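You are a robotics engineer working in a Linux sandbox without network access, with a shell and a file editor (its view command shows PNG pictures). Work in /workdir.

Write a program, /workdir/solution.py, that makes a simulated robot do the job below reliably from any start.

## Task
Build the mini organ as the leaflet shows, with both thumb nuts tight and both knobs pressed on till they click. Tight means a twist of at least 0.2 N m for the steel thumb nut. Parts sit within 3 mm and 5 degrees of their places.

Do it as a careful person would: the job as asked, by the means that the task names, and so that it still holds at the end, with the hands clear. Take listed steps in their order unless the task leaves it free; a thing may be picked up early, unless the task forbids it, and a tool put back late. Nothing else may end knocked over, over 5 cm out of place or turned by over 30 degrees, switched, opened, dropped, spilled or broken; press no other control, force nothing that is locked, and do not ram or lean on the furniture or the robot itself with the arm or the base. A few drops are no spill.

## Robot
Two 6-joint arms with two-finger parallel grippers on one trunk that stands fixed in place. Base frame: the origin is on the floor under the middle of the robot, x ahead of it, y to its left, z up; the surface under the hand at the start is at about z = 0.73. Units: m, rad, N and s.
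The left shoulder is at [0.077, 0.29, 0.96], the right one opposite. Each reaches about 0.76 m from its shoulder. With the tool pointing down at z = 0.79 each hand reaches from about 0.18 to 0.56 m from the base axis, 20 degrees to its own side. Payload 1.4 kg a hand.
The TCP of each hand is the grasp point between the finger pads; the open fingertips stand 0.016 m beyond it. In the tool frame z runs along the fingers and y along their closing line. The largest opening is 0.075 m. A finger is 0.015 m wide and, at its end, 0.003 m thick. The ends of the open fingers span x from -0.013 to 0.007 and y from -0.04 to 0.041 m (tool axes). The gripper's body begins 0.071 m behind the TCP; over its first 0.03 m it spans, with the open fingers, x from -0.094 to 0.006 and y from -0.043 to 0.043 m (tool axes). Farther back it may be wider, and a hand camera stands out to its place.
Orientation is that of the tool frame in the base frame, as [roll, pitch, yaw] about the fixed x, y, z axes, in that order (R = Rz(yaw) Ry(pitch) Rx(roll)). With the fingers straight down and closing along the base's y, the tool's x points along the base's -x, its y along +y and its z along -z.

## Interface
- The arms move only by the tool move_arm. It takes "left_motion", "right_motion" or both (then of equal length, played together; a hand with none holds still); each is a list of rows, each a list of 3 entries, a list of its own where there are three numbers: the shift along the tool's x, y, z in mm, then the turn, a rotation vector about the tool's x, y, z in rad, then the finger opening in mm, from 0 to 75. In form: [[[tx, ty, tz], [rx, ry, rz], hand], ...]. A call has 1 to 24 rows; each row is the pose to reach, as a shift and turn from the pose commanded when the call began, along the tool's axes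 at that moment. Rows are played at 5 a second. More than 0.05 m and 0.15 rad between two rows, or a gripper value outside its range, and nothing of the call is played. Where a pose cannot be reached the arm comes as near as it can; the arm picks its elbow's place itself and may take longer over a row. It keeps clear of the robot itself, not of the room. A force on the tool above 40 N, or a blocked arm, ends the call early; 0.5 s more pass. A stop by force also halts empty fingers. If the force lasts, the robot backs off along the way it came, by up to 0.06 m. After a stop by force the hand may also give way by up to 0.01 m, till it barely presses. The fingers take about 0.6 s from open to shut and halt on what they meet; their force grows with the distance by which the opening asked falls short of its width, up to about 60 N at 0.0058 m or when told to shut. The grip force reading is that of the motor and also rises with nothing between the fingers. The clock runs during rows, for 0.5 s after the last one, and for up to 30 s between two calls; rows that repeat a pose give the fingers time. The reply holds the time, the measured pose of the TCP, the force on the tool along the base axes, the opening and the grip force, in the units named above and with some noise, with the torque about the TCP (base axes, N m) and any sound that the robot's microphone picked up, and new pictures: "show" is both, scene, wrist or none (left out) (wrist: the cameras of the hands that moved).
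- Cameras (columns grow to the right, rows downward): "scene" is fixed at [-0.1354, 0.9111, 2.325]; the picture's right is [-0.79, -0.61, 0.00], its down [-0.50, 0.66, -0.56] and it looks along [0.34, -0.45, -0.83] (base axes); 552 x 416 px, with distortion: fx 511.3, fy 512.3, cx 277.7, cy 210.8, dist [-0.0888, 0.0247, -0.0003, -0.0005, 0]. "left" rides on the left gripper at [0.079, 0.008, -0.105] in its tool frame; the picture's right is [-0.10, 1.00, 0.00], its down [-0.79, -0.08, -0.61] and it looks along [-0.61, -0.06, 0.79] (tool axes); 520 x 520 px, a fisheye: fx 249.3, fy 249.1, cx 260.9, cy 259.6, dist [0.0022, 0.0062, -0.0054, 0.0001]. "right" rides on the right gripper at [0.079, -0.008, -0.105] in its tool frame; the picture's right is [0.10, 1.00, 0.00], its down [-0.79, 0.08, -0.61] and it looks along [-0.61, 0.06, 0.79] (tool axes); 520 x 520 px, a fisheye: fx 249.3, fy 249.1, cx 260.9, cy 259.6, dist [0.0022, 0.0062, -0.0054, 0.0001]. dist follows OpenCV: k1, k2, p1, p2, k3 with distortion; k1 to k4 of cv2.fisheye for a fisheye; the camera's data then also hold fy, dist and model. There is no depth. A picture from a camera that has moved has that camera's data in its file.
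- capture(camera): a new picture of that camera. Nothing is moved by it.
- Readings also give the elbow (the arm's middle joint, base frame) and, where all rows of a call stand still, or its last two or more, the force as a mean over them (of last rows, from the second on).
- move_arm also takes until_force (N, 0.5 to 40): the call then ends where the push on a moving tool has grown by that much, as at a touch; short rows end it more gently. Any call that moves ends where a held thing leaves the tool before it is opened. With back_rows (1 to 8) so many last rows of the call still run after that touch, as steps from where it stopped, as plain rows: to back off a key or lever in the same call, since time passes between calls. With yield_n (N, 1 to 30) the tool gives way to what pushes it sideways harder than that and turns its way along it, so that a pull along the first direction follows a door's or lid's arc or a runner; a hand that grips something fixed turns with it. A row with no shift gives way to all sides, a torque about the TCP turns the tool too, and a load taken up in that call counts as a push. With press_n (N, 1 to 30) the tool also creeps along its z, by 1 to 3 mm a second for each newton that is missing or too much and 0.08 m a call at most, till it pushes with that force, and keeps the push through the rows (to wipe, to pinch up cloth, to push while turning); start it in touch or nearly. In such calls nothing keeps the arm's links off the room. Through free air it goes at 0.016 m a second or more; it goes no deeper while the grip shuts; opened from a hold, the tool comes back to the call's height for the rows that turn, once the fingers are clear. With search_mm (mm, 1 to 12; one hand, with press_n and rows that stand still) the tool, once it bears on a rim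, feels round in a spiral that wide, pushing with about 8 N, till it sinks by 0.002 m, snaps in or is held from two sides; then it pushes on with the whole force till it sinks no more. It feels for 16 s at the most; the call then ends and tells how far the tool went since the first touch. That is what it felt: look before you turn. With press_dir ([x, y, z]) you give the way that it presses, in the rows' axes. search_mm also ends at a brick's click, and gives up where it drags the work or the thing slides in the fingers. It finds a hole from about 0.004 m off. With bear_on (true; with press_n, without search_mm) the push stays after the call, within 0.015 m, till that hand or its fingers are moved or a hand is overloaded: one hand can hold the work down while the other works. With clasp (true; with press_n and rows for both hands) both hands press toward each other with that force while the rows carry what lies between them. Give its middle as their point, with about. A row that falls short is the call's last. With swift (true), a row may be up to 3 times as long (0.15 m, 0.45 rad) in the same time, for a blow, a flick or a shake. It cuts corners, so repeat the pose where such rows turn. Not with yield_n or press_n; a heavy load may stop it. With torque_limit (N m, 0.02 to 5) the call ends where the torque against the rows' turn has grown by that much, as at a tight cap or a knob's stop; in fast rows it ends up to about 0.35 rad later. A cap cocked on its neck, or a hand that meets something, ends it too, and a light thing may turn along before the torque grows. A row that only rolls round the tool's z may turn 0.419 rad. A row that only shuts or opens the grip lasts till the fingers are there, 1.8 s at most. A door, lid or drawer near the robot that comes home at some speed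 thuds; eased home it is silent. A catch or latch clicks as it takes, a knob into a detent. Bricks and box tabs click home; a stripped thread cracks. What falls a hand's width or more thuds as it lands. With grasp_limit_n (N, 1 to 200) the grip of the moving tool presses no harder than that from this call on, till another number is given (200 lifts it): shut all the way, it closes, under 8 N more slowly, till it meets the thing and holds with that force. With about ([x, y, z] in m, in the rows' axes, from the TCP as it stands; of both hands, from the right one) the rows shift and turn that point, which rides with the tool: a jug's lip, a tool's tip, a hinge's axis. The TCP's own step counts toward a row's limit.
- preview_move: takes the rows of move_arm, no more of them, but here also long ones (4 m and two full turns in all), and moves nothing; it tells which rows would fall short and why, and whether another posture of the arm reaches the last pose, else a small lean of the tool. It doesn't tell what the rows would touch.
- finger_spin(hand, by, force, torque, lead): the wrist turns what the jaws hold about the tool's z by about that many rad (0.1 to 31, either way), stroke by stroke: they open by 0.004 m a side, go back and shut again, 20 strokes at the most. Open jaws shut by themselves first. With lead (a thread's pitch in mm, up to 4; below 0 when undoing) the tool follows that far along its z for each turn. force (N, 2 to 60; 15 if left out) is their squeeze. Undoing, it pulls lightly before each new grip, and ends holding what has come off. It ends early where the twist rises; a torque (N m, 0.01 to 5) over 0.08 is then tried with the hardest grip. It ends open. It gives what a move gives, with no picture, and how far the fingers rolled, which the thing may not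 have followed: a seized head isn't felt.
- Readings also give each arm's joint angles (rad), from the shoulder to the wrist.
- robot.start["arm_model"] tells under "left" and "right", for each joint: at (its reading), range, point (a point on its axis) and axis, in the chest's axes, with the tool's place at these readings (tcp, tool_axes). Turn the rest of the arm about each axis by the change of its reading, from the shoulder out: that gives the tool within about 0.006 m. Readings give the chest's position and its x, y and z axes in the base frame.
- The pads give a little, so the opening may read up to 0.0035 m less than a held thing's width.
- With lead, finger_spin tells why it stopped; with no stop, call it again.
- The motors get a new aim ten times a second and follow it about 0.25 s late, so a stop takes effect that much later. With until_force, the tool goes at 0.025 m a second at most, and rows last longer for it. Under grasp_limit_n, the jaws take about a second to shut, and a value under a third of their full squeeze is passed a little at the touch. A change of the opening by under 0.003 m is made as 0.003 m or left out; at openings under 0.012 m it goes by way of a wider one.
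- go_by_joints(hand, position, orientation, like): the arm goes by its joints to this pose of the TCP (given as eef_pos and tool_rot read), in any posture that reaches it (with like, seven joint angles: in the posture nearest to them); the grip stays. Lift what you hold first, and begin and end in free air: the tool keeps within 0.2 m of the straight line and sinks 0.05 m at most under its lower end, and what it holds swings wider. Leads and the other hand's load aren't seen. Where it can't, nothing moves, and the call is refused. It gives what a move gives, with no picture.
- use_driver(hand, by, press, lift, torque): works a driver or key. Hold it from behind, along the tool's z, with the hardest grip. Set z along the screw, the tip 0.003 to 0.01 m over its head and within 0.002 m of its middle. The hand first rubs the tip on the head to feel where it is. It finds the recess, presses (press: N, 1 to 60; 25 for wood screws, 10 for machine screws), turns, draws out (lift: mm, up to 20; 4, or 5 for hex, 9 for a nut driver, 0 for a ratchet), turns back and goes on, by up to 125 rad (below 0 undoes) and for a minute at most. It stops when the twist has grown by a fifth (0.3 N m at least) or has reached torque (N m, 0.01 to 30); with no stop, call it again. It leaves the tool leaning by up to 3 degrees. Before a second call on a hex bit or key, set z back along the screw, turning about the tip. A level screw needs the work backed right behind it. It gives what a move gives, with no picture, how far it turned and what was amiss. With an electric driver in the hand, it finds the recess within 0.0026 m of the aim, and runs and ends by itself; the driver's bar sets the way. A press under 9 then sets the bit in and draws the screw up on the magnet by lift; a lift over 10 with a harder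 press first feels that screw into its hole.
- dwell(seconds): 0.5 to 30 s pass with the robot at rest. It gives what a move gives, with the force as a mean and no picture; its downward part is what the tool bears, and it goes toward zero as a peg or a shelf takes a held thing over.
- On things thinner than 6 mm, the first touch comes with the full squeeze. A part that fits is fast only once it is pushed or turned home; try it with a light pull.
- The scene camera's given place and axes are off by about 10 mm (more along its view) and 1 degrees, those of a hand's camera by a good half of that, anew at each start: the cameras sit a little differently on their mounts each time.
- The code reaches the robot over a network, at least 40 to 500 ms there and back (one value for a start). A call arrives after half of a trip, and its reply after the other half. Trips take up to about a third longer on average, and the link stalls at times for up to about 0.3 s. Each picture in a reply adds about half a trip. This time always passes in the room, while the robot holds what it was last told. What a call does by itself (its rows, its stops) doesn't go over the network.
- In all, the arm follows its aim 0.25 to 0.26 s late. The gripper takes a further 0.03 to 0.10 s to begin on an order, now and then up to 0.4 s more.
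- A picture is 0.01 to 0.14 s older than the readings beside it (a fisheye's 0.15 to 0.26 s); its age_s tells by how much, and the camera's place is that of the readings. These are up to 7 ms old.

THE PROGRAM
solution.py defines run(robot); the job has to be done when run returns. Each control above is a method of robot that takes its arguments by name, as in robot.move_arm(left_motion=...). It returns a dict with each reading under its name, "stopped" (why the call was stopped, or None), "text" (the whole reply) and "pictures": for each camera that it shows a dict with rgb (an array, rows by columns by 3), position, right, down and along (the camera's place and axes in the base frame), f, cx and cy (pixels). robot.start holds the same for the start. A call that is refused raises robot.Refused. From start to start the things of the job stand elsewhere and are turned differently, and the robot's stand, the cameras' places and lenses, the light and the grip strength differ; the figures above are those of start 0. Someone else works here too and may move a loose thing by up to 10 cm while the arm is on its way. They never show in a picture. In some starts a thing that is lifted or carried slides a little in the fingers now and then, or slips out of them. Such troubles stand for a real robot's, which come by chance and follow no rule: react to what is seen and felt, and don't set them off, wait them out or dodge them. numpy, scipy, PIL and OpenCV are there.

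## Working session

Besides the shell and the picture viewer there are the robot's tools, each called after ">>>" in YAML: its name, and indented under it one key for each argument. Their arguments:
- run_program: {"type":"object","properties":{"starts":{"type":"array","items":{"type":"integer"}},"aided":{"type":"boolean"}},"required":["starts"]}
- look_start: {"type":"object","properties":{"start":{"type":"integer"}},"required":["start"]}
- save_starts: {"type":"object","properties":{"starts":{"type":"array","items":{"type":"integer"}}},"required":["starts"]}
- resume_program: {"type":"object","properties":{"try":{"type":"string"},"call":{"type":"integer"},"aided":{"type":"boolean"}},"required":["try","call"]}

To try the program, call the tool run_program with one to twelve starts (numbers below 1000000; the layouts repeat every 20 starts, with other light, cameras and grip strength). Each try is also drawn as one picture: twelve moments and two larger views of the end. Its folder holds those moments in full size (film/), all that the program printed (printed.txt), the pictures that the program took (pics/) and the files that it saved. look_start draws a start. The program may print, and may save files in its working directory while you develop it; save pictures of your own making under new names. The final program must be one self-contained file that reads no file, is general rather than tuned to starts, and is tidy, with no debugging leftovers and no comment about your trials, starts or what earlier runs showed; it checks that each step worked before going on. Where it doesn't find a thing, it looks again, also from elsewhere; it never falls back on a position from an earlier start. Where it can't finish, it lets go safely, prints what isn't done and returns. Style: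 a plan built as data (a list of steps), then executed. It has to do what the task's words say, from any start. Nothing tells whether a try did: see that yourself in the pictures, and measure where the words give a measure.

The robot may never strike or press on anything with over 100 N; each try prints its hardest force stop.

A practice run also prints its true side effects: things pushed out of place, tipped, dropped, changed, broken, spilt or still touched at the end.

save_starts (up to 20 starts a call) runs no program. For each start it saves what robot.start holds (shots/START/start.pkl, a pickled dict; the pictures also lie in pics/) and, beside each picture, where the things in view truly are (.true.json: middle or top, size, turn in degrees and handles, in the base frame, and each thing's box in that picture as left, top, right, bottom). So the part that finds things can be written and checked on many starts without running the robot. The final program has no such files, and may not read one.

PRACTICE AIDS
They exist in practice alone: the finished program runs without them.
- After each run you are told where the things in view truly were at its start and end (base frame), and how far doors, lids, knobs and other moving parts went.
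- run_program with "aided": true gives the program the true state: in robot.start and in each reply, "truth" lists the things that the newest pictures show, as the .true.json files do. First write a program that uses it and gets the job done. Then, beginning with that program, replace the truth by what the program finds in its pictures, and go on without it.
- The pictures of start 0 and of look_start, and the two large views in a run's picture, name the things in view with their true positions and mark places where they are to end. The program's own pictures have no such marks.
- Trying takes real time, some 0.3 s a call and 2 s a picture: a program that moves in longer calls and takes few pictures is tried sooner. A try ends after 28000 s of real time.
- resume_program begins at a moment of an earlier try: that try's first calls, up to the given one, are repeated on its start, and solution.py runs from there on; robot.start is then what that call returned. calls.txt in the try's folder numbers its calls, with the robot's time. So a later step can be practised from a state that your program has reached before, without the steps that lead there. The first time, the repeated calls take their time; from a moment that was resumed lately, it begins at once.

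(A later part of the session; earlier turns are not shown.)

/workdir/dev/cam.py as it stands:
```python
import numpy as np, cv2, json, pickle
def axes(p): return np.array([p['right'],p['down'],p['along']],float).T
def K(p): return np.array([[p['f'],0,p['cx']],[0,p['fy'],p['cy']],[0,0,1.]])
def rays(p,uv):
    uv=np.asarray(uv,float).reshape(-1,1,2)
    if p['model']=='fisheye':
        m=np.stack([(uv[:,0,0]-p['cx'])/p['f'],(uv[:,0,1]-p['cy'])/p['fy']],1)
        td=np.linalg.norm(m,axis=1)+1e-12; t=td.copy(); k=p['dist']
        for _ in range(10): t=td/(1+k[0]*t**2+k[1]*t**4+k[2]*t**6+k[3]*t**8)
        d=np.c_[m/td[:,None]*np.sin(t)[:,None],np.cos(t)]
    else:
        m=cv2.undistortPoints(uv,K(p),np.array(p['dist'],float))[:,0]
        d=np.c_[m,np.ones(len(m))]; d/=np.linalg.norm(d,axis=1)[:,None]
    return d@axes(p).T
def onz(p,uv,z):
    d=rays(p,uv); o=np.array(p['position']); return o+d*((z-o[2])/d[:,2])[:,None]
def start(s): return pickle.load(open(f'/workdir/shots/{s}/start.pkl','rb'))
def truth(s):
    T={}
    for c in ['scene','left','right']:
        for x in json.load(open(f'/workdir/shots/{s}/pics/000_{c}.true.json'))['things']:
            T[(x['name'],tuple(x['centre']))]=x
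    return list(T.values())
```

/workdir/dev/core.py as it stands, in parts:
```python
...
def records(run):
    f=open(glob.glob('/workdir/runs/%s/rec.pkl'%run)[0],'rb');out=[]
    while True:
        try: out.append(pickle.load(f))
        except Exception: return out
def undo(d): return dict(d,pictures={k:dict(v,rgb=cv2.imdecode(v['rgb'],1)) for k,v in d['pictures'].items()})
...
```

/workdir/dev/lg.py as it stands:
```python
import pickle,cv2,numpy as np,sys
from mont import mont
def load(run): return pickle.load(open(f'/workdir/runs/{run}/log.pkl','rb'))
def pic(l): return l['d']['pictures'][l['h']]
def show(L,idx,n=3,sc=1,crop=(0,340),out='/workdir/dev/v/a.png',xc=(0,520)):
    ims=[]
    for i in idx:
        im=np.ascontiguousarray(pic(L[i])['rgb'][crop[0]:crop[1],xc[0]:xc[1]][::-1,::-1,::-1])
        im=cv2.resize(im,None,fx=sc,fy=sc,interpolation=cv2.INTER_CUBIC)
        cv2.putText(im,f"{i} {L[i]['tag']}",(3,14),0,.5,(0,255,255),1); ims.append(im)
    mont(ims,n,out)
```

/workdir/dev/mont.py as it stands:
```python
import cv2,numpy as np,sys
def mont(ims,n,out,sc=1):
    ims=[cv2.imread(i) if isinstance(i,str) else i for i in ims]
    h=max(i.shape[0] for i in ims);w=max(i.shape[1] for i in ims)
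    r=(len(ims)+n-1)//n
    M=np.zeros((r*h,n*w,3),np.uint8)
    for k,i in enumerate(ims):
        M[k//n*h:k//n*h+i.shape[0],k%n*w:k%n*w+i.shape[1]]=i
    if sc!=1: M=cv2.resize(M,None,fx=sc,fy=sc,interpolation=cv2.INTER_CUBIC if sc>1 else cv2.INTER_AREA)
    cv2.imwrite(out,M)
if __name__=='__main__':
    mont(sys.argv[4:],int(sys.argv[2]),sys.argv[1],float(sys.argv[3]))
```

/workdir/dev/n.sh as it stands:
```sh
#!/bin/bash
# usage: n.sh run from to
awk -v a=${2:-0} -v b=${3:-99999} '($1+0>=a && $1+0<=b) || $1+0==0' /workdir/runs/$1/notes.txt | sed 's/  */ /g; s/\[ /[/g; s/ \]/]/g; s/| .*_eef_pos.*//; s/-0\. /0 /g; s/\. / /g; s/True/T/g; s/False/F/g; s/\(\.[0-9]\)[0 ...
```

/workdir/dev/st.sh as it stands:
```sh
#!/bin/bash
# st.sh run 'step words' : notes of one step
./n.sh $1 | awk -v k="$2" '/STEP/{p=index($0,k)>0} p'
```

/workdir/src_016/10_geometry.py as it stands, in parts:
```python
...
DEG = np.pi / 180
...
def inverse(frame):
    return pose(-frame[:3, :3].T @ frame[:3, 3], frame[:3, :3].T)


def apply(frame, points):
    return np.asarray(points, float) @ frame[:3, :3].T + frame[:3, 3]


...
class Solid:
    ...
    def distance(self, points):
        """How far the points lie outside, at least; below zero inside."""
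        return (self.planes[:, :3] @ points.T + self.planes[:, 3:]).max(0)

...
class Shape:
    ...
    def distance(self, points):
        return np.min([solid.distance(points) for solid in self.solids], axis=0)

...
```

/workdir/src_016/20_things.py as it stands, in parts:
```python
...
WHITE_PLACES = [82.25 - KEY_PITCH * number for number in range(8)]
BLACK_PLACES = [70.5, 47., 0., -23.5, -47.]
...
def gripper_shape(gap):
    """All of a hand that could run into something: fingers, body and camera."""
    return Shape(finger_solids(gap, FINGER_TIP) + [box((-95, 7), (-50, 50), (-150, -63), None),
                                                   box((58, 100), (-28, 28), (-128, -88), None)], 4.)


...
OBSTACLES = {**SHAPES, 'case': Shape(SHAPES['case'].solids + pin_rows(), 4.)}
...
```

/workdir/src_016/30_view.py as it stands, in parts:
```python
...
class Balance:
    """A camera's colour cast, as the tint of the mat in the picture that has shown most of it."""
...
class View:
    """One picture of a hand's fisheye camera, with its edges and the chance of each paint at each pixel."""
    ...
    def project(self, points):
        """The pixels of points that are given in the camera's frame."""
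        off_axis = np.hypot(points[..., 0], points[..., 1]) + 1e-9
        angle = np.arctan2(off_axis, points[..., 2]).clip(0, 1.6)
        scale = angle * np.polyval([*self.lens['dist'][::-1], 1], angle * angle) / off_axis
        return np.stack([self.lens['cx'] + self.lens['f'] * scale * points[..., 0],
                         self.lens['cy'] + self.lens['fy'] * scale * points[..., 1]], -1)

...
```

View /workdir/start0/pics/000_scene.png

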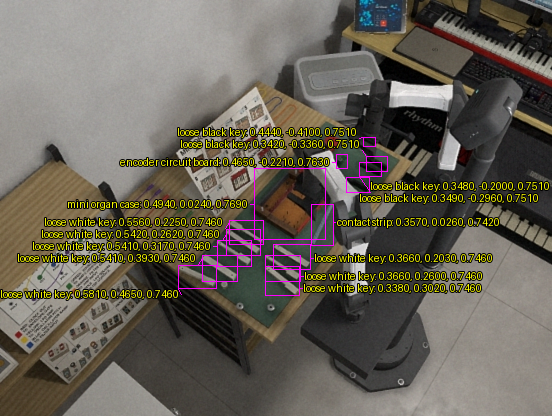

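```bash
cd /workdir/dev; cat v.py core.py; python v.py -s 1.0 -n 3 016.75:304,306,317 016.78:353,355,368
```

```text
"""v.py [-s scale] [-c y0,y1,x0,x1] [-n cols] [-r] run:n,n,n ...  pictures with their matches"""
import sys,pickle,glob,cv2,numpy as np
from mont import mont
a=sys.argv[1:];sc=1;crop=(20,400,60,460);cols=4;raw=False;gamma=.75
def records(run):
    f=open(glob.glob('/workdir/runs/%s/rec.pkl'%run)[0],'rb');out=[]
    while True:
        try: out.append(pickle.load(f))
        except Exception: return out
while a[0][0]=='-':
    o=a.pop(0)
    if o=='-s': sc=float(a.pop(0))
    if o=='-c': crop=tuple(map(int,a.pop(0).split(',')))
    if o=='-n': cols=int(a.pop(0))
    if o=='-g': gamma=float(a.pop(0))
    if o=='-r': raw=True
ims=[]
for x in a:
    run,ns=x.split(':');R=records(run.replace('.','_start'))
    for n in map(int,ns.split(',')):
        c=[r for r in R if r[0]=='call' and r[1]>=n and r[4]['pictures']][0];n=c[1]
        for k,p in c[4]['pictures'].items():
            rgb=cv2.imdecode(p['rgb'],1);im=cv2.resize((255*(rgb[...,::-1]/255.)**gamma).astype(np.uint8),None,fx=sc,fy=sc,interpolation=cv2.INTER_CUBIC)
            for r in R:
                if r[0]=='look' and r[1]==n and not raw:
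                    print(run,n,[(m['kind'][:4],m['parent'],' '.join('%.2f'%v for v in m['sc'])) for m in r[3] if m['parent'] or m['kind']=='case' or not m['ok']])
                    for m in r[3]:
                        for q,h in zip(m['uv'],m['hits']): cv2.circle(im,tuple(np.round(((q+.5)*sc-.5)*8).astype(int)),5,((0,255,0) if m['ok'] else (0,255,255)) if h>.5 else (255,0,255),-1,cv2.LINE_AA,3)
            if k!='scene': im=np.ascontiguousarray(im[int(crop[0]*sc):int(crop[1]*sc),int(crop[2]*sc):int(crop[3]*sc)][::-1,::-1])
            cv2.putText(im,'%s:%d'%(run,n),(3,14),0,.5,(0,255,255),1);ims.append(im)
mont(ims,cols,'v/a.png')
import os
os.environ.setdefault('OPENBLAS_NUM_THREADS','1')
import glob,time,sys,pickle
for _f in sorted(glob.glob('/workdir/'+os.environ.get('SRC','src')+'/[0-9]*.py')): exec(compile(open(_f).read(),_f,'exec'))
from lg import load,pic,show
from mont import mont
import cam
np.set_printoptions(precision=2,suppress=True,linewidth=200)
def draw(picture,matches,sc=2,crop=(0,360),xc=(0,520),label='',gamma=.75):
    im=cv2.resize(np.ascontiguousarray((255*(picture['rgb'][...,::-1]/255.)**gamma).astype(np.uint8)),None,fx=sc,fy=sc,interpolation=cv2.INTER_CUBIC)
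    for m in matches:
        if not len(m.index): continue
        uv=m.search_lines()[0]; hits=getattr(m,'hits',np.zeros(len(uv)))
        for q,hh in zip(uv,hits):
            cv2.circle(im,tuple(np.round(((q+.5)*sc-.5)*8).astype(int)),7,(0,255,0) if hh>.5 else (255,0,255),-1,cv2.LINE_AA,3)
    im=np.ascontiguousarray(im[int(crop[0]*sc):int(crop[1]*sc),int(xc[0]*sc):int(xc[1]*sc)][::-1,::-1]); cv2.putText(im,label,(3,14),0,.5,(0,255,255),1)
    return im
PC=dict(mat=(60,110,60),table=(120,190,220),brown=(30,60,110),orange=(0,140,255),felt=(160,60,200),red=(0,0,255),green=(0,255,0),blue=(255,120,0),white=(255,255,255),steel=(255,255,0),black=(90,0,90))
def classes(v,crop=(0,360)):
    im=sum(v.chances[k][...,None]*np.array(c) for k,c in PC.items()).clip(0,255).astype(np.uint8)
    return np.ascontiguousarray(im[crop[0]:crop[1]][::-1,::-1])
def records(run):
    f=open(glob.glob('/workdir/runs/%s/rec.pkl'%run)[0],'rb');out=[]
    while True:
        try: out.append(pickle.load(f))
        except Exception: return out
def undo(d): return dict(d,pictures={k:dict(v,rgb=cv2.imdecode(v['rgb'],1)) for k,v in d['pictures'].items()})
class Replay:
    class Refused(Exception): pass
    def __init__(s,run,n=0):
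        s.calls=[r for r in records(run) if r[0]=='call'];s.start=undo(s.calls[0][4]);s.n=n
    def __getattr__(s,name):
        def call(**kw):
            s.n+=1;return undo(s.calls[s.n][4])
        return call
def note(*a): print(*a)
def topmap(sc,s=None,k=2.):
    im=np.full((int(620/k),int(1150/k),3),255,np.uint8);o=sc.case.pose[:3,3] if sc.case else np.array([400,0,0])
    P=lambda p:np.round(np.c_[(575-p[:,1]+o[1])/k,(320-p[:,0]+o[0])/k]).astype(np.int32)
    cv2.polylines(im,[P(apply(sc.mat.frame,[(a*sc.mat.half[0],b*sc.mat.half[1],0) for a,b in((1,1),(1,-1),(-1,-1),(-1,1))]))],True,(0,120,0))
    for t in sc.things:
        for so in t.shape.solids:
            col={'white':(180,180,180),'hole':(0,0,255),None:(100,100,100),'grey':(255,255,0),'black':(0,0,0)}.get(so.paint) or PC[so.paint]
            cv2.fillConvexPoly(im,cv2.convexHull(P(apply(t.pose,so.corners))),col)
        if lean(t.pose)>.06: cv2.putText(im,'%d'%(lean(t.pose)/DEG),tuple(P(t.pose[None,:3,3])[0].tolist()),0,.4,(255,0,255))
    for c in (aligned_truth(sc,s) if s is not None else []): cv2.circle(im,tuple(P(c['f'][None,:3,3])[0].tolist()),3,(255,0,0),1)
    cv2.putText(im,str(s),(4,14),0,.5,(0,0,0));return im
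def aligned_truth(sc,s):
    T=cam.truth(s%20)
    for t in T: t['f']=flat(*np.array(t['centre'])*1000,(t['yaw']+90)*DEG)
    c=[t for t in T if 'case' in t['name']][0];A=flat(*sc.case.pose[:2,3],769,heading(sc.case.pose))@inverse(c['f'])
    for t in T: t['f']=A@t['f']
    return T
016.75 304 []
016.75 306 []
016.75 317 [('case', None, '0.75 0.40 0.96 0.50 0.17 1.33')]
016.78 353 []
016.78 355 []
016.78 368 []
```

View /workdir/dev/v/a.png

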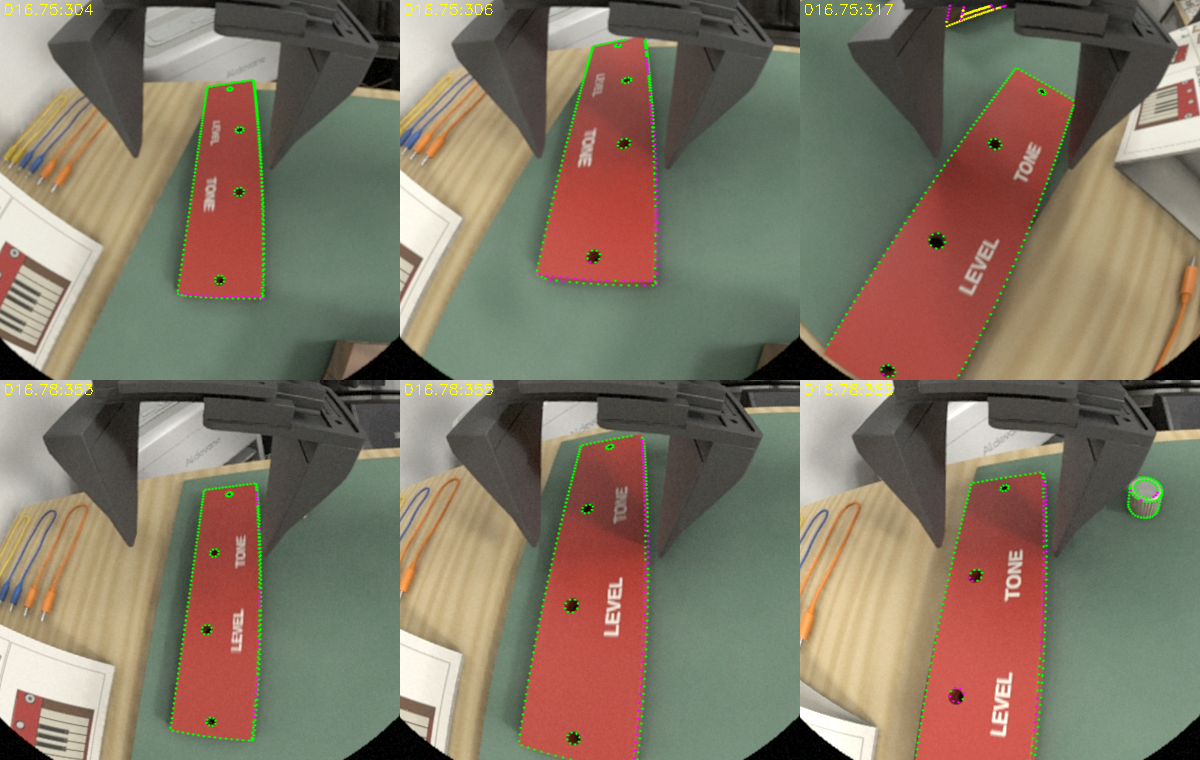

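```bash
cd /workdir/dev; cat > t30.py <<'E'
from core import *
for run,ns in (('016_start75',(307,308,318)),('016_start78',(356,357,369))):
    R=records(run)
    for n in ns:
        c=[r for r in R if r[0]=='call' and r[1]==n][0][4]
        Rm=Rotation.from_euler('xyz',c['right_tool_rot']).as_matrix()
        print(run,n,np.array(c['right_eef_pos'])*1000,'y axis slope',np.arcsin(Rm[2,1])/DEG)
E
python t30.py; grep -h -A6 "RAKE \[" ../runs/01[3-6]*/notes.txt | cut -c1-150 | head -40; W=150 ./st.sh 016_start68 "the F key"; W=150 ./st.sh 016_start71 "the B key"
```

```text
016_start75 307 [ 602.2 -199.   765.5] y axis slope 17.229887341281714
016_start75 308 [ 602.2 -198.3  766. ] y axis slope 17.063672913380085
016_start75 318 [ 637.4 -222.1  766.1] y axis slope -16.592018557573496
016_start78 356 [ 608.2 -211.8  763.3] y axis slope 16.821403419702484
016_start78 357 [ 605.9 -210.8  764.2] y axis slope 16.076774813071466
016_start78 369 [ 633.1 -260.3  763.2] y axis slope 17.68031693187385
357   897 RAKE [ 459.7 -293.4]
357   897 PLAN ('knob', [462.0, -409.0], 'right', 'cost 2.4', [0.0, 0.0, 4.0], 'pitch 0', [360.0, -200.0])
358   903 pick knob True moved [ 0.   0.1  0.1 -0.   0.   0.2] miss [-0.1 -1.2  1.2]
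359   906 pick knob True moved [ 0.   0.2  0.1 -0.  -0.   0.7] miss [-0.2 -0.7 -0.1]
361   909 shut [-2.3 -1.4 -3.2  0.2 -0.2  0.1] gap 20.8 of 21.5 53.3
363   915 carry TT [ 1.5 -1.1  2.6 -0.1 -0.5  0. ]
371   939 things + [] - ['cover']
--
374   947 RAKE [ 470.3 -297.7]
379   964 things + ['cover'] - ['cover']
379   964 verify cover [ 530.6 -281.7]
380   967 verify cover [ 530.6 -281.4]
381   970 verify cover [ 530.5 -281.5]
382   975 PLAN ('cover', [531.0, -281.0], 'right', 'cost 2.0', [0.0, 0.0, 4.0], 'pitch 20', False)
384   982 pick cover True moved [ 0.1 -0.  -0.1  0.1 -0.   0. ] miss [-0.4  1.   1.9]
--
261   757 RAKE [ 463.  -308.4]
261   757 PLAN ('knob', [451.0, -252.0], 'right', 'cost 2.3', [0.0, 0.0, 4.0], 'pitch 0', [360.0, -200.0])
263   768 pick knob True moved [ 0.   0.  -0.   0.   0.  -0.2] miss [ 0.9  0.1 -0.4]
264   771 pick knob True moved [-0.   0.   0.  -0.  -0.  -0.3] miss [-1.5 -0.1 -0.5]
266   774 shut [ 0.2  0.   0.2 -0.2 -0.2 -0.2] gap 20.8 of 21.5 58.4
269   786 carry TT [-0.1 -0.2  0.   0.  -0.2  0. ]
277   811 things + ['cover'] - ['cover']
--
477  1156 RAKE [ 559.8 -211.8]
477  1156 PLAN ('knob', [540.0, -295.0], 'right', 'cost 2.2', [0.0, 0.0, 4.0], 'pitch 0', [432.0, -176.0])
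479  1167 pick knob True moved [-0.   0.  -0.  -0.  -0.  -1.2] miss [-1.3  0.  -1.1]
480  1169 pick knob True moved [-0.1  0.1 -0.   0.   0.  -2. ] miss [ 0.7 -0.  -0.4]
482  1172 shut [ 0.4 -1.1 -0.5  0.3  0.1 -0.2] gap 20.7 of 21.5 59.8
484  1178 carry TF [ 0.3 -0.   1.1 -0.2 -0.  -0. ]
493  1201 PLAN None
493  1201 RAKE [ 558.2 -212. ]
498  1218 PLAN ('cover', [568.0, -212.0], 'right', 'cost 5.5', [0.0, 0.0, 4.0], 'pitch -20', [576.0, -200.0])
500  1226 pick cover True moved [ 0.1  0.2 -0.  -0.1  0.  -0.1] miss [-0.4  0.9  0.6]
501  1229 pick cover True moved [ 0.2  0.2 -0.1 -0.1  0.  -0.1] miss [ 0.2  0.2 -0.8]
503  1232 shut [ 1.6 -0.6  0.1  0.2  0.  -0.2] gap 57.3 of 58.5 60.5
504  1237 carry TT [-0.1  1.8 -0.3  0.4 -0.7  0.2]
507  1243 PLAN ('cover', [573.0, -201.0], 'right', 'cost 1.8', [0.0, 0.0, 8.0], 'pitch 30', False)
 59 198 STEP put the F key on its pins
 59 198 PLAN ('C/F key', [239.0, 238.0], 'left', 'cost 1.4', [-12.0, 3.0, 6.0], 'pitch -20', F)
 60 203 pick C/F key T moved [-0.3 -0.2 0 -0.1 0 0.] miss [1.8 0.7 -0.2]
 61 206 pick C/F key T moved [-0.4 -0.3 0.1 -0.1 0 0.] miss [-1.8 -1.5 -0.4]
 63 210 shut [-0.7 -0.6 -1.7 -0.1 -0.3 -0.1] gap 15.7 of 16.6 56.3
 65 217 carry TT [1.3 0.1 1.8 -0.6 -0.2 -0.3] at [1.8 0.8 47.4 -0.5 -0.2 -0.4]
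 66 219 carry TT [1.4 0.1 1.9 -0.7 -0.1 -0.3] at [0.9 1.1 24.6 0.1 0.1 0.1]
 67 221 carry TT [1.4 0.1 1.8 -0.7 0 -0.3] at [-0.4 0.4 23.4 0.1 0.3 0.]
 68 224 carry TT [1.4 0.1 1.9 -0.7 0 -0.3] at [-0.2 0 14.3 0 0 -0.]
 69 226 carry TT [1.4 0.1 1.9 -0.7 0.1 -0.4] at [0.1 -0.7 9.1 0 -0.1 0.1]
 69 226 RUB C/F key [0.1 -0.7 9.1 0.1 -0.8 9.]
 71 233 carry TT [1.4 0.1 1.9 -0.7 0 -0.4] at [0.6 0.2 13.3 -0.3 -0.1 0.2]
 72 236 carry TT [1.4 0 1.9 -0.7 0.1 -0.5] at [0.6 0 9 -0.3 -0.1 0.1]
 72 236 NOT ON C/F key [0.6 0.2 9.1 0.6 -0.1 9.]
 74 240 carry TT [1.4 0.1 1.9 -0.7 0 -0.4] at [1 -0.7 26.9 -0.4 -0.5 0.4]
 75 242 carry TT [1.4 0.1 1.9 -0.7 0 -0.5] at [-0.1 -0.4 14.7 0 -0.1 -0.2]
 76 244 carry TT [1.4 0 1.9 -0.8 0.1 -0.5] at [0.4 0.1 8.6 0.1 -0.2 -0.2]
 76 244 RUB C/F key [0.4 -0.1 8.8 0.4 0.3 8.5]
 78 251 carry TT [1.4 0.1 1.9 -0.7 0.1 -0.4] at [0.7 -0.5 14.8 0.3 -0.5 0.]
 79 254 carry TT [1.4 0 1.9 -0.8 0.1 -0.5] at [0.9 0.2 8.6 0 -0.3 -0.]
 79 254 NOT ON C/F key [0.9 0.1 9 0.9 0.2 8.3]
 81 258 carry TT [1.4 0.1 1.9 -0.7 0.1 -0.5] at [-2.3 1.5 25 0 0 0.2]
 82 260 carry TT [1.4 0.1 1.8 -0.8 0.1 -0.5] at [-0.2 0.4 13.9 -0.2 -0.1 0.]
 83 262 carry TT [1.4 0 1.9 -0.8 0.1 -0.5] at [-0.2 0.2 8.7 -0.2 -0.3 -0.]
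 83 262 RUB C/F key [-0.2 0.2 9 -0.2 0.2 8.4]
 85 270 carry TT [1.4 0.1 1.9 -0.7 0 -0.5] at [-0.2 0.1 11.4 -0.2 -0.3 0.1]
 86 272 carry TT [1.4 0 1.8 -0.8 0 -0.5] at [-0.1 0 8.4 -0.4 -0.5 0.1]
 86 272 NOT ON C/F key [-0.1 0.1 8.9 -0.1 -0.1 8.]
 88 276 carry TT [1.4 0.1 1.9 -0.8 -0.1 -0.4] at [2.2 -0.6 25.2 0 -0.2 0.]
 89 278 carry TT [1.4 0.1 1.8 -0.7 -0.1 -0.4] at [2.5 -0.4 20.8 0.1 -0.2 0.]
 89 278 RUB C/F key [2.5 -0.3 21 2.5 -0.4 20.6]
 91 286 carry TT [1.4 0.1 1.9 -0.7 -0.1 -0.4] at [0.9 -0.3 13.9 0.6 0.2 -0.1]
 92 288 carry TT [1.4 0.1 1.8 -0.8 0.1 -0.5] at [0.9 -0.3 9.4 0.5 0.4 -0.2]
 92 288 NOT ON C/F key [0.9 -0.6 9 0.9 -0.1 9.8]
 93 290 STUCK the C/F key does not go on
 96 300 carry TT [1.5 -0.2 1.7 -0.7 0.1 -0.7] at [-133.5 99 26.1 -0.2 0 -90.1]
 99 306 PLAN ('C/F key', [239.0, 184.0], 'left', 'cost 0.2', [-12.0, 3.0, 4.0], 'pitch 5', F)
100 311 pick C/F key T moved [0.1 0.1 0 -0.2 0 -0.1] miss [-0.4 1.6 0.4]
101 314 pick C/F key T moved [0 0.2 0.2 -0.1 0.1 -0.1] miss [-1.2 0.5 -2.]
103 317 shut [-0.9 0.7 -0.6 -0.3 0 -0.2] gap 15.7 of 16.6 55.7
106 326 carry TT [0.8 0.1 1.3 -0.5 0.1 -0.4] at [1.5 -0.1 47 -0.5 0.3 -0.5]
107 328 carry TT [0.7 0.1 1.5 -0.5 0.1 -0.4] at [0.3 1.6 25.3 -0.2 0.1 0.2]
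108 330 carry TT [0.7 0.1 1.5 -0.6 0.1 -0.4] at [0.5 -0.5 23.5 -0.2 0.1 0.3]
109 332 carry TT [0.7 0.1 1.4 -0.4 -0.1 -0.4] at [-0.2 0 14.3 0.4 -0.3 0.1]
110 334 carry TT [0.8 0.1 1.4 -0.4 -0.1 -0.4] at [-0.3 -0.5 0.4 0.1 -0.2 -0.1]
112 338 SEATED C/F key T [-0.3 0.4 0.6 0.2 0.3 -0.3]
171 470 STEP put the B key on its pins
171 470 PLAN ('E/B key', [261.0, 417.0], 'left', 'cost 1.3', [-12.0, -3.0, 6.0], 'pitch -20', F)
172 476 pick E/B key T moved [-0.2 0 0 0 0 0.] miss [-0.6 1.1 -0.1]
173 478 pick E/B key T moved [-0.2 0 0 0 0 0.] miss [1 -0.4 0.1]
175 482 shut [0 -0.5 -2 0.1 -0.4 -0.1] gap 15.6 of 16.6 56.0
177 489 carry TT [0.4 0 2.7 -0.4 0.1 -0.2] at [-2.6 0.7 48.8 -0.3 0.5 -0.5]
178 492 carry TT [0.4 0 2.6 -0.6 0 -0.2] at [-2.1 0.2 21.3 -0.1 0.2 0.3]
179 493 carry TT [0.4 0 2.7 -0.5 0 -0.2] at [0.5 -1.4 24.7 -0.3 0.1 0.1]
180 495 carry TT [0.4 0 2.7 -0.5 0 -0.2] at [0.6 -0.9 23.7 0 0.1 -0.]
181 497 carry TT [0.4 -0.1 2.6 -0.7 0 -0.2] at [-0.1 -0.1 14.3 -0.2 0.2 -0.1]
182 498 carry TT [0.4 -0.1 2.6 -0.6 -0.1 -0.2] at [0.9 0 9.7 0.4 -0.4 -0.]
182 498 RUB E/B key [0.9 0 10.1 0.9 0 9.4]
184 506 carry TT [0.4 0 2.6 -0.4 0 -0.2] at [-0.1 0.8 14.4 0.3 0.4 0.2]
185 508 carry TT [0.4 -0.1 2.7 -0.8 0 -0.3] at [0.1 0.2 10.4 -0.1 0.2 0.3]
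185 508 NOT ON E/B key [0.1 0.6 10.3 0.1 -0.1 10.6]
187 511 carry TT [0.4 -0.1 2.6 -0.7 0 -0.2] at [2.4 -0.8 27 -0.2 -0.4 0.2]
188 513 carry TT [0.4 0 2.7 -0.6 0 -0.2] at [-0.4 1.3 22.4 0.2 0.1 -0.]
189 514 carry TT [0.4 0 2.6 -0.5 0 -0.2] at [0.6 0.5 23.4 0.3 -0.1 -0.1]
190 516 carry TT [0.4 -0.1 2.6 -0.7 0 -0.3] at [0.1 0.2 15.2 0 -0.1 -0.2]
191 518 carry TT [0.4 -0.1 2.6 -0.6 0 -0.2] at [0.4 0.1 9.6 0.3 -0.4 -0.1]
191 518 RUB E/B key [0.4 -0.1 10.1 0.4 0.2 9.2]
193 525 carry TT [0.4 0 2.7 -0.5 0 -0.3] at [-0.1 0.2 14.6 0.6 -0.3 -0.4]
194 527 carry TT [0.4 -0.1 2.6 -0.7 0 -0.3] at [0.3 0.1 9.7 0.2 -0.3 -0.4]
194 527 NOT ON E/B key [0.3 -0.3 9.9 0.3 0.4 9.5]
196 531 carry TT [0.4 0 2.7 -0.7 0.1 -0.2] at [-2.1 2.1 24.6 0.3 -0.3 -0.1]
197 533 carry TT [0.4 0 2.7 -0.5 0 -0.3] at [-1.1 0.2 25.7 0 -0.3 0.1]
198 535 carry TT [0.4 0 2.7 -0.4 -0.1 -0.2] at [-0.4 -0.1 14.6 -0.1 -0.5 -0.]
199 537 carry TT [0.4 -0.1 2.7 -0.8 -0.1 -0.3] at [-0.3 -0.1 9.9 -0.6 -0.5 -0.]
199 537 RUB E/B key [-0.3 -0.1 10.4 -0.3 -0.1 9.5]
201 544 carry TT [0.5 -0.1 2.6 -0.7 -0.2 -0.3] at [-0.4 0.6 12.2 -0.2 0.1 0.2]
202 546 carry TT [0.5 0 2.7 -0.5 -0.1 -0.3] at [-0.3 0.3 10.5 -0.1 -0.1 0.3]
202 546 NOT ON E/B key [-0.3 0.6 10.6 -0.3 0 10.5]
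204 550 carry TT [0.4 0 2.7 -0.4 -0.1 -0.3] at [2.4 -1 25.8 0.2 0.4 -0.]
205 552 carry TT [0.4 -0.1 2.7 -0.9 -0.2 -0.3] at [2.1 -1 21.1 -0.4 0.1 -0.]
205 552 RUB E/B key [2.1 -1 20.9 2.1 -1 21.2]
207 559 carry TT [0.5 -0.1 2.7 -0.7 -0.2 -0.3] at [0.8 0 13.8 0.5 -0.1 -0.1]
208 561 carry TT [0.5 0 2.7 -0.6 -0.3 -0.3] at [0.9 -0.1 10.4 0.7 -0.1 -0.]
208 561 NOT ON E/B key [0.9 -0.1 10.5 0.9 0 10.3]
209 564 STUCK the E/B key does not go on
210 571 carry TT [0.4 0 2.7 -0.7 -0.3 -0.2] at [10.2 245.4 26.6 -0.2 -0.1 -14.1]
213 576 PLAN ('E/B key', [359.0, 280.0], 'left', 'cost 0.0', [-12.0, -3.0, 4.0], 'pitch 5', F)
214 581 pick E/B key T moved [0.1 0 0.1 0 0.1 0.] miss [0.2 0.2 0.5]
215 583 pick E/B key T moved [0.1 0.1 0.2 0 0.1 0.] miss [0.1 0.1 0.6]
217 586 shut [-1 -0.3 -0.6 0 -0.4 -0.] gap 15.4 of 16.6 55.2
219 593 carry TT [1.4 0.1 0.8 -0.1 -0.4 -0.2] at [-0.4 -1.3 48.7 -0.1 -0.1 -0.4]
220 595 carry TT [1.4 0 0.9 -0.2 -0.3 -0.3] at [-1.5 -0.5 24.5 0.1 0.3 -0.4]
221 597 carry TT [1.4 0 0.8 -0.1 -0.4 -0.3] at [0.8 0.8 23.5 0.2 0 0.2]
222 599 carry TT [1.4 0 0.9 -0.1 -0.4 -0.3] at [0.2 0.8 13.7 -0.1 0.1 0.1]
223 601 carry TT [1.4 0.1 0.9 0.1 -0.4 -0.3] at [0.8 0.3 0.1 0 0.1 0.1]
225 605 SEATED E/B key T [0.4 0.5 0.5 0.5 0 0.1]
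```

```bash
cd /workdir/dev; cat > t30.py <<'E'
from core import *
for run,ns in (('016_start68',(67,68,69,72,109,110)),('016_start71',(180,181,182,222,223))):
    R=records(run)
    for n in ns:
        c=[r for r in R if r[0]=='call' and r[1]==n][0]
        L=[r for r in R if r[0]=='look' and r[1]==n][0][4]
        case=[t for t in L['things'] if t[0]=='case'][0][1]
        T=inverse(case)@L['tool']
        print(run,n,'tips',apply(T,(0,0,16)),'z axis',T[:3,2],'x axis',T[:3,0],'F',c[4]['left_contact_force'],'joints',np.array(c[4]['left_joint angles']),'last row',np.array(c[3]['left_motion'][-1][0]))
        g=gripper_shape(16);p=apply(T,g.points);d=OBSTACLES['case'].distance(p);print('    nearest',d.min(),p[d.argmin()])
print(R[0][4]['arm_model']['left']['range'])
E
python t30.py; python v.py -s 1.2 -n 2 -c 0,400,0,520 -r 016.68:69 016.71:182
```

```text
016_start68 67 tips [-27.89  14.73  47.4 ] z axis [-0.35  0.01 -0.94] x axis [-0.94 -0.01  0.35] F [-0.6, 0.1, -0.6] joints [0.47 1.05 0.   1.1  1.36 1.37 0.44] last row [ 0.59 -1.76 -1.64]
    nearest 15.313327371285666 [-22.59   5.51  45.31]
016_start68 68 tips [-27.78  14.4   38.19] z axis [-0.34  0.01 -0.94] x axis [-0.94 -0.01  0.34] F [-0.6, 0.7, 0.1] joints [0.47 1.06 0.   1.11 1.33 1.37 0.44] last row [-4.08  0.57 11.5 ]
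    nearest 9.024688169119806 [-20.72   3.54  37.19]
016_start68 69 tips [-27.51  13.65  32.82] z axis [-0.34  0.01 -0.94] x axis [-0.94 -0.01  0.34] F [0.9, -0.7, 3.1] joints [0.47 1.07 0.   1.12 1.31 1.37 0.45] last row [-4.9   0.32 11.3 ]
    nearest 5.274250921534705 [-16.97   2.27  33.96]
016_start68 72 tips [-26.98  14.42  32.84] z axis [-0.34  0.   -0.94] x axis [-0.94 -0.01  0.34] F [-1.0, 1.1, 3.4] joints [0.47 1.07 0.   1.12 1.31 1.37 0.45] last row [-4.44  0.29 15.27]
    nearest 4.704369379601481 [-16.4    3.08  34.03]
016_start68 109 tips [-27.07  14.26  37.31] z axis [ 0.09  0.01 -1.  ] x axis [-1.   -0.01 -0.09] F [1.2, -0.6, 1.0] joints [0.56 0.67 0.   1.72 0.73 1.58 0.56] last row [ 2.1   1.15 10.56]
    nearest 9.354940614160867 [-20.28   3.38  39.35]
016_start68 110 tips [-27.23  13.9   23.46] z axis [ 0.09  0.01 -1.  ] x axis [-1.   -0.01 -0.09] F [-1.1, 0.0, 1.9] joints [0.56 0.69 0.   1.74 0.69 1.58 0.56] last row [-0.28  0.54 14.66]
    nearest 4.258731833740452 [-15.96   1.93  32.29]
016_start71 180 tips [-25.82 -62.56  46.67] z axis [-0.34  0.01 -0.94] x axis [-0.94 -0.01  0.34] F [-1.8, 1.6, 0.7] joints [0.61 1.11 0.   0.99 1.41 1.38 0.56] last row [-0.13  0.63  2.23]
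    nearest 14.83112194220049 [-20.59 -53.25  44.83]
016_start71 181 tips [-26.58 -61.63  37.39] z axis [-0.35  0.01 -0.94] x axis [-0.94 -0.    0.35] F [-0.6, 0.1, 0.2] joints [0.61 1.12 0.   1.   1.38 1.38 0.56] last row [-3.4  -0.14  9.2 ]
    nearest 7.901691878835667 [-19.6  -53.66  36.58]
016_start71 182 tips [-25.68 -61.64  32.74] z axis [-0.34  0.01 -0.94] x axis [-0.94 -0.01  0.34] F [-1.7, 0.9, 2.4] joints [0.61 1.12 0.   1.   1.37 1.39 0.56] last row [-5.01 -0.51 10.88]
    nearest 4.22227169617495 [-15.26 -50.19  34.22]
016_start71 222 tips [-27.22 -60.88  37.34] z axis [ 0.08 -0.   -1.  ] x axis [-1.   -0.01 -0.08] F [-1.0, 0.1, 0.0] joints [0.7  0.71 0.   1.63 0.79 1.62 0.69] last row [ 2.25 -0.58 11.73]
    nearest 9.450082413170037 [-20.58 -49.92  39.45]
016_start71 223 tips [-26.6  -61.47  23.8 ] z axis [ 0.08 -0.   -1.  ] x axis [-1.   -0.01 -0.08] F [-0.2, 0.7, 2.4] joints [0.71 0.74 0.   1.64 0.75 1.62 0.69] last row [ 1.47 -1.47 15.1 ]
    nearest 3.7066700634036636 [-15.41 -49.41  32.61]
[[-2.58309, 3.01942], [-1.53589, 2.05949], [0.0, 0.0], [0.03491, 3.05433], [-1.53589, 1.53589], [0.03491, 3.10669], [-2.05949, 2.05949]]
```

View /workdir/dev/v/a.png

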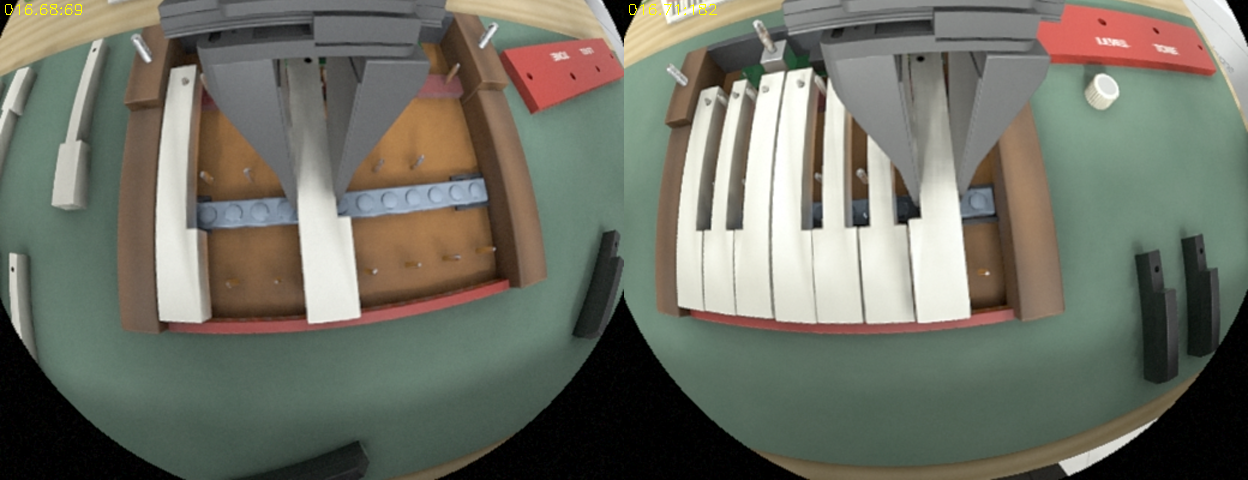

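```bash
cd /workdir/dev; cat > t30.py <<'E'
from core import *
ims=[]
for run,n in (('016_start68',69),('016_start68',65),('016_start71',177)):
    R=records(run)
    c=undo([r for r in R if r[0]=='call' and r[1]==n][0][4])
    L=[r for r in R if r[0]=='look' and r[1]==n][0][4]
    case=[t for t in L['things'] if t[0]=='case'][0][1]
    p=list(c['pictures'].values())[0];v=View(p,Balance(),L['camera']);sc=4
    im=cv2.resize(np.ascontiguousarray((255*(p['rgb'][...,::-1]/255.)**.7).astype(np.uint8)),None,fx=sc,fy=sc,interpolation=cv2.INTER_CUBIC)
    for x,ys in ((-10,BLACK_PLACES),(-66,WHITE_PLACES)):
        for y in ys:
            for z,col in ((12,(255,0,0)),(30,(0,255,0)),(37,(0,0,255))):
                q=v.project(apply(inverse(L['camera'])@case,(x,y,z)));cv2.circle(im,tuple(np.round(((q+.5)*sc-.5)*8).astype(int)),12,col,-1,cv2.LINE_AA,3)
    ims.append(np.ascontiguousarray(im[130*sc:310*sc,90*sc:400*sc][::-1,::-1]))
mont(ims[:2],1,'v/a.png')
E
python t30.py
cat > t31.py <<'E'
from core import *
import re
for d in sorted(glob.glob('/workdir/runs/01[346]_start*')):
    run=os.path.basename(d);R=records(run);looks={r[1]:r[4] for r in R if r[0]=='look'};calls={r[1]:r for r in R if r[0]=='call'}
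    prev=None
    for line in open(d+'/notes.txt'):
        w=line.split()
        if len(w)>2 and w[2]=='carry': prev=int(w[0])
        if len(w)>3 and w[2] in('SEATED',) and ('/' in w[3] or w[3]=='high') and prev in looks:
            L=looks[prev];case=[t for t in L['things'] if t[0]=='case'][0][1];T=inverse(case)@L['tool']
            k=[t for t in L['things'] if t[2]=='hand']
            if not k: continue
            K=inverse(case)@k[0][1];a,b=apply(T,[(-5.6,0,16),(-28.4,0,-12.5)])
            pitch=np.arcsin(T[0,2])/DEG
            if abs(pitch-5)>2.5 and pitch<8 or abs(a[0]+21)>3: print(run,prev,w[3],'pitch %.0f'%pitch,'corner',a[[0,2]],'edge z at pin %.1f'%(a[2]+(b[2]-a[2])*(-11.7-a[0])/(b[0]-a[0])),'key z %.1f'%(K[2,3]-20))
            prev=None
E
python t31.py
```

```text
013_start42 91 C/F pitch 5 corner [-15.29  36.27] edge z at pin 41.7 key z 5.7
013_start42 164 E/B pitch 5 corner [-17.87  37.58] edge z at pin 46.9 key z 8.2
013_start42 230 high pitch 4 corner [-17.3   37.63] edge z at pin 45.9 key z 7.1
013_start43 77 C/F pitch 5 corner [-15.75  35.91] edge z at pin 41.9 key z 5.7
013_start43 122 D/G/A pitch 31 corner [-16.53  33.46] edge z at pin 69.0 key z 0.1
013_start43 133 E/B pitch 4 corner [-16.17  36.83] edge z at pin 43.4 key z 7.2
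013_start43 195 high pitch 5 corner [-16.49  37.8 ] edge z at pin 44.9 key z 7.7
013_start46 73 C/F pitch 5 corner [-16.54  35.9 ] edge z at pin 43.1 key z 5.7
013_start46 141 E/B pitch 5 corner [-16.91  38.8 ] edge z at pin 46.5 key z 9.1
013_start46 192 high pitch 10 corner [-17.73  37.95] edge z at pin 48.8 key z 8.2
013_start48 52 C/F pitch 5 corner [-15.37  36.91] edge z at pin 42.4 key z 6.8
013_start48 64 C/F pitch -10 corner [11.89 24.02] edge z at pin 3.3 key z 1.4
013_start48 86 D/G/A pitch -10 corner [-18.8   23.26] edge z at pin 29.4 key z -0.2
013_start48 184 D/G/A pitch 5 corner [12.14 25.42] edge z at pin -10.2 key z -0.0
013_start48 205 E/B pitch -11 corner [-16.99  37.08] edge z at pin 41.6 key z 7.8
013_start49 64 C/F pitch 5 corner [-17.34  36.97] edge z at pin 45.4 key z 7.8
013_start49 82 C/F pitch -10 corner [-20.87  22.77] edge z at pin 30.8 key z -0.5
013_start49 118 D/G/A pitch -10 corner [-21.    22.42] edge z at pin 30.6 key z -0.1
013_start49 130 E/B pitch -10 corner [-16.5  37.2] edge z at pin 41.4 key z 7.2
013_start49 168 high pitch 5 corner [-16.82  37.43] edge z at pin 45.0 key z 8.2
013_start50 93 C/F pitch 5 corner [-16.95  36.49] edge z at pin 44.4 key z 7.1
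013_start50 152 E/B pitch 5 corner [-15.48  37.82] edge z at pin 43.5 key z 6.7
013_start50 178 high pitch 4 corner [-16.07  37.76] edge z at pin 44.2 key z 9.0
013_start54 58 C/F pitch 5 corner [-16.04  35.84] edge z at pin 42.4 key z 6.1
013_start54 69 C/F pitch -10 corner [-21.36  23.64] edge z at pin 32.1 key z 0.5
013_start54 106 D/G/A pitch -11 corner [-21.54  24.05] edge z at pin 32.5 key z 0.2
013_start54 117 E/B pitch -1 corner [-17.66  37.14] edge z at pin 44.4 key z 8.0
013_start54 153 high pitch 4 corner [-17.97  37.18] edge z at pin 46.3 key z 6.4
013_start56 72 C/F pitch 5 corner [-17.11  36.35] edge z at pin 44.3 key z 7.0
013_start56 82 C/F pitch -10 corner [-20.61  22.55] edge z at pin 30.3 key z 0.1
013_start56 114 D/G/A pitch 5 corner [13.59 24.65] edge z at pin -13.0 key z -0.0
013_start56 125 E/B pitch 4 corner [-15.85  37.38] edge z at pin 43.5 key z 7.4
013_start56 136 E/B pitch 10 corner [13.07 25.81] edge z at pin -19.8 key z -0.2
013_start56 152 high pitch 10 corner [-16.06  38.34] edge z at pin 46.4 key z 7.3
013_start57 82 C/F pitch 5 corner [-16.52  36.25] edge z at pin 43.6 key z 6.3
013_start57 140 E/B pitch 4 corner [-16.25  37.25] edge z at pin 43.9 key z 7.7
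013_start57 165 high pitch 10 corner [-16.66  38.86] edge z at pin 47.9 key z 8.0
013_start58 249 C/F pitch 5 corner [-17.5   36.08] edge z at pin 44.9 key z 7.3
013_start58 332 E/B pitch 5 corner [-17.62  36.79] edge z at pin 45.5 key z 7.5
013_start58 359 high pitch 20 corner [-16.59  40.66] edge z at pin 55.5 key z 7.9
013_start59 94 C/F pitch 5 corner [-17.22  36.62] edge z at pin 44.9 key z 7.0
013_start59 165 E/B pitch 5 corner [-17.15  37.88] edge z at pin 46.0 key z 8.6
013_start59 226 high pitch 5 corner [-15.58  37.99] edge z at pin 43.7 key z 9.2
016_start60 78 C/F pitch 5 corner [-16.69  36.72] edge z at pin 44.2 key z 6.5
016_start60 188 high pitch 5 corner [-17.99  38.01] edge z at pin 47.3 key z 9.4
016_start61 62 C/F pitch 5 corner [-17.72  36.64] edge z at pin 45.7 key z 6.7
016_start61 76 C/F pitch 5 corner [-16.95  31.75] edge z at pin 39.7 key z 1.8
016_start61 98 D/G/A pitch -10 corner [-21.01  25.61] edge z at pin 33.7 key z 2.2
016_start61 135 E/B pitch -11 corner [-17.62  38.69] edge z at pin 43.7 key z 8.9
016_start61 182 high pitch 5 corner [-17.2   40.93] edge z at pin 49.1 key z 11.8
016_start64 85 C/F pitch 5 corner [-17.82  36.35] edge z at pin 45.5 key z 7.8
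016_start64 142 E/B pitch 5 corner [-17.63  37.57] edge z at pin 46.4 key z 7.6
016_start64 167 high pitch 5 corner [-16.4  37.7] edge z at pin 44.7 key z 8.3
016_start65 73 C/F pitch 5 corner [-16.45  36.03] edge z at pin 43.2 key z 6.8
016_start65 88 C/F pitch -10 corner [-17.98  29.42] edge z at pin 35.0 key z 1.2
016_start65 127 D/G/A pitch -10 corner [-17.16  30.38] edge z at pin 35.2 key z 0.9
016_start65 139 E/B pitch 5 corner [-15.62  37.62] edge z at pin 43.5 key z 6.8
016_start65 150 E/B pitch -10 corner [-21.52  22.32] edge z at pin 30.9 key z 0.5
016_start67 76 C/F pitch 5 corner [-16.8   36.76] edge z at pin 44.4 key z 9.2
016_start67 121 D/G/A pitch 19 corner [13.31 28.04] edge z at pin -42.5 key z 0.1
016_start67 157 E/B pitch -10 corner [-18.55  24.63] edge z at pin 30.7 key z 0.4
016_start67 180 high pitch 10 corner [-17.37  38.21] edge z at pin 48.6 key z 8.3
016_start68 57 C/F pitch 5 corner [-15.3   36.29] edge z at pin 41.7 key z 5.7
016_start68 209 E/B pitch -21 corner [-17.63  36.82] edge z at pin 40.3 key z 6.9
016_start68 246 high pitch 5 corner [-16.24  37.26] edge z at pin 44.0 key z 7.8
016_start70 117 C/F pitch 5 corner [-16.06  36.08] edge z at pin 42.6 key z 6.0
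016_start70 179 E/B pitch 5 corner [-15.94  37.27] edge z at pin 43.5 key z 6.9
016_start70 206 high pitch 5 corner [-15.69  37.42] edge z at pin 43.4 key z 6.7
016_start71 70 C/F pitch 5 corner [-13.92  36.2 ] edge z at pin 39.6 key z 5.2
016_start71 156 D/G/A pitch -20 corner [-22.03  23.07] edge z at pin 29.3 key z 0.3
016_start71 169 E/B pitch 4 corner [-17.7   37.09] edge z at pin 45.8 key z 7.1
016_start71 236 high pitch 5 corner [-17.36  37.6 ] edge z at pin 46.1 key z 9.5
016_start73 94 C/F pitch 5 corner [-16.04  35.79] edge z at pin 42.3 key z 4.5
016_start73 171 E/B pitch -0 corner [-17.15  37.72] edge z at pin 44.4 key z 9.2
016_start73 203 high pitch 4 corner [-16.39  40.34] edge z at pin 47.2 key z 11.9
016_start75 121 C/F pitch 5 corner [-17.11  36.19] edge z at pin 44.3 key z 6.8
016_start75 132 C/F pitch 21 corner [-16.1   28.82] edge z at pin 42.7 key z 0.5
016_start75 188 E/B pitch 4 corner [-17.35  37.5 ] edge z at pin 45.8 key z 7.4
016_start75 229 high pitch 9 corner [-16.25  38.52] edge z at pin 46.6 key z 7.8
016_start78 156 C/F pitch 20 corner [-14.72  39.13] edge z at pin 48.3 key z 7.5
016_start78 168 C/F pitch 39 corner [-10.47  31.49] edge z at pin -554.8 key z 0.7
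016_start78 241 E/B pitch 5 corner [-17.19  37.52] edge z at pin 45.6 key z 6.7
016_start78 273 high pitch 5 corner [-17.16  37.46] edge z at pin 45.6 key z 7.7
016_start79 93 C/F pitch 5 corner [-17.27  37.05] edge z at pin 45.4 key z 7.9
016_start79 182 E/B pitch 5 corner [-16.19  38.41] edge z at pin 45.1 key z 8.4
016_start79 235 high pitch 5 corner [-17.64  38.25] edge z at pin 47.0 key z 9.5
```

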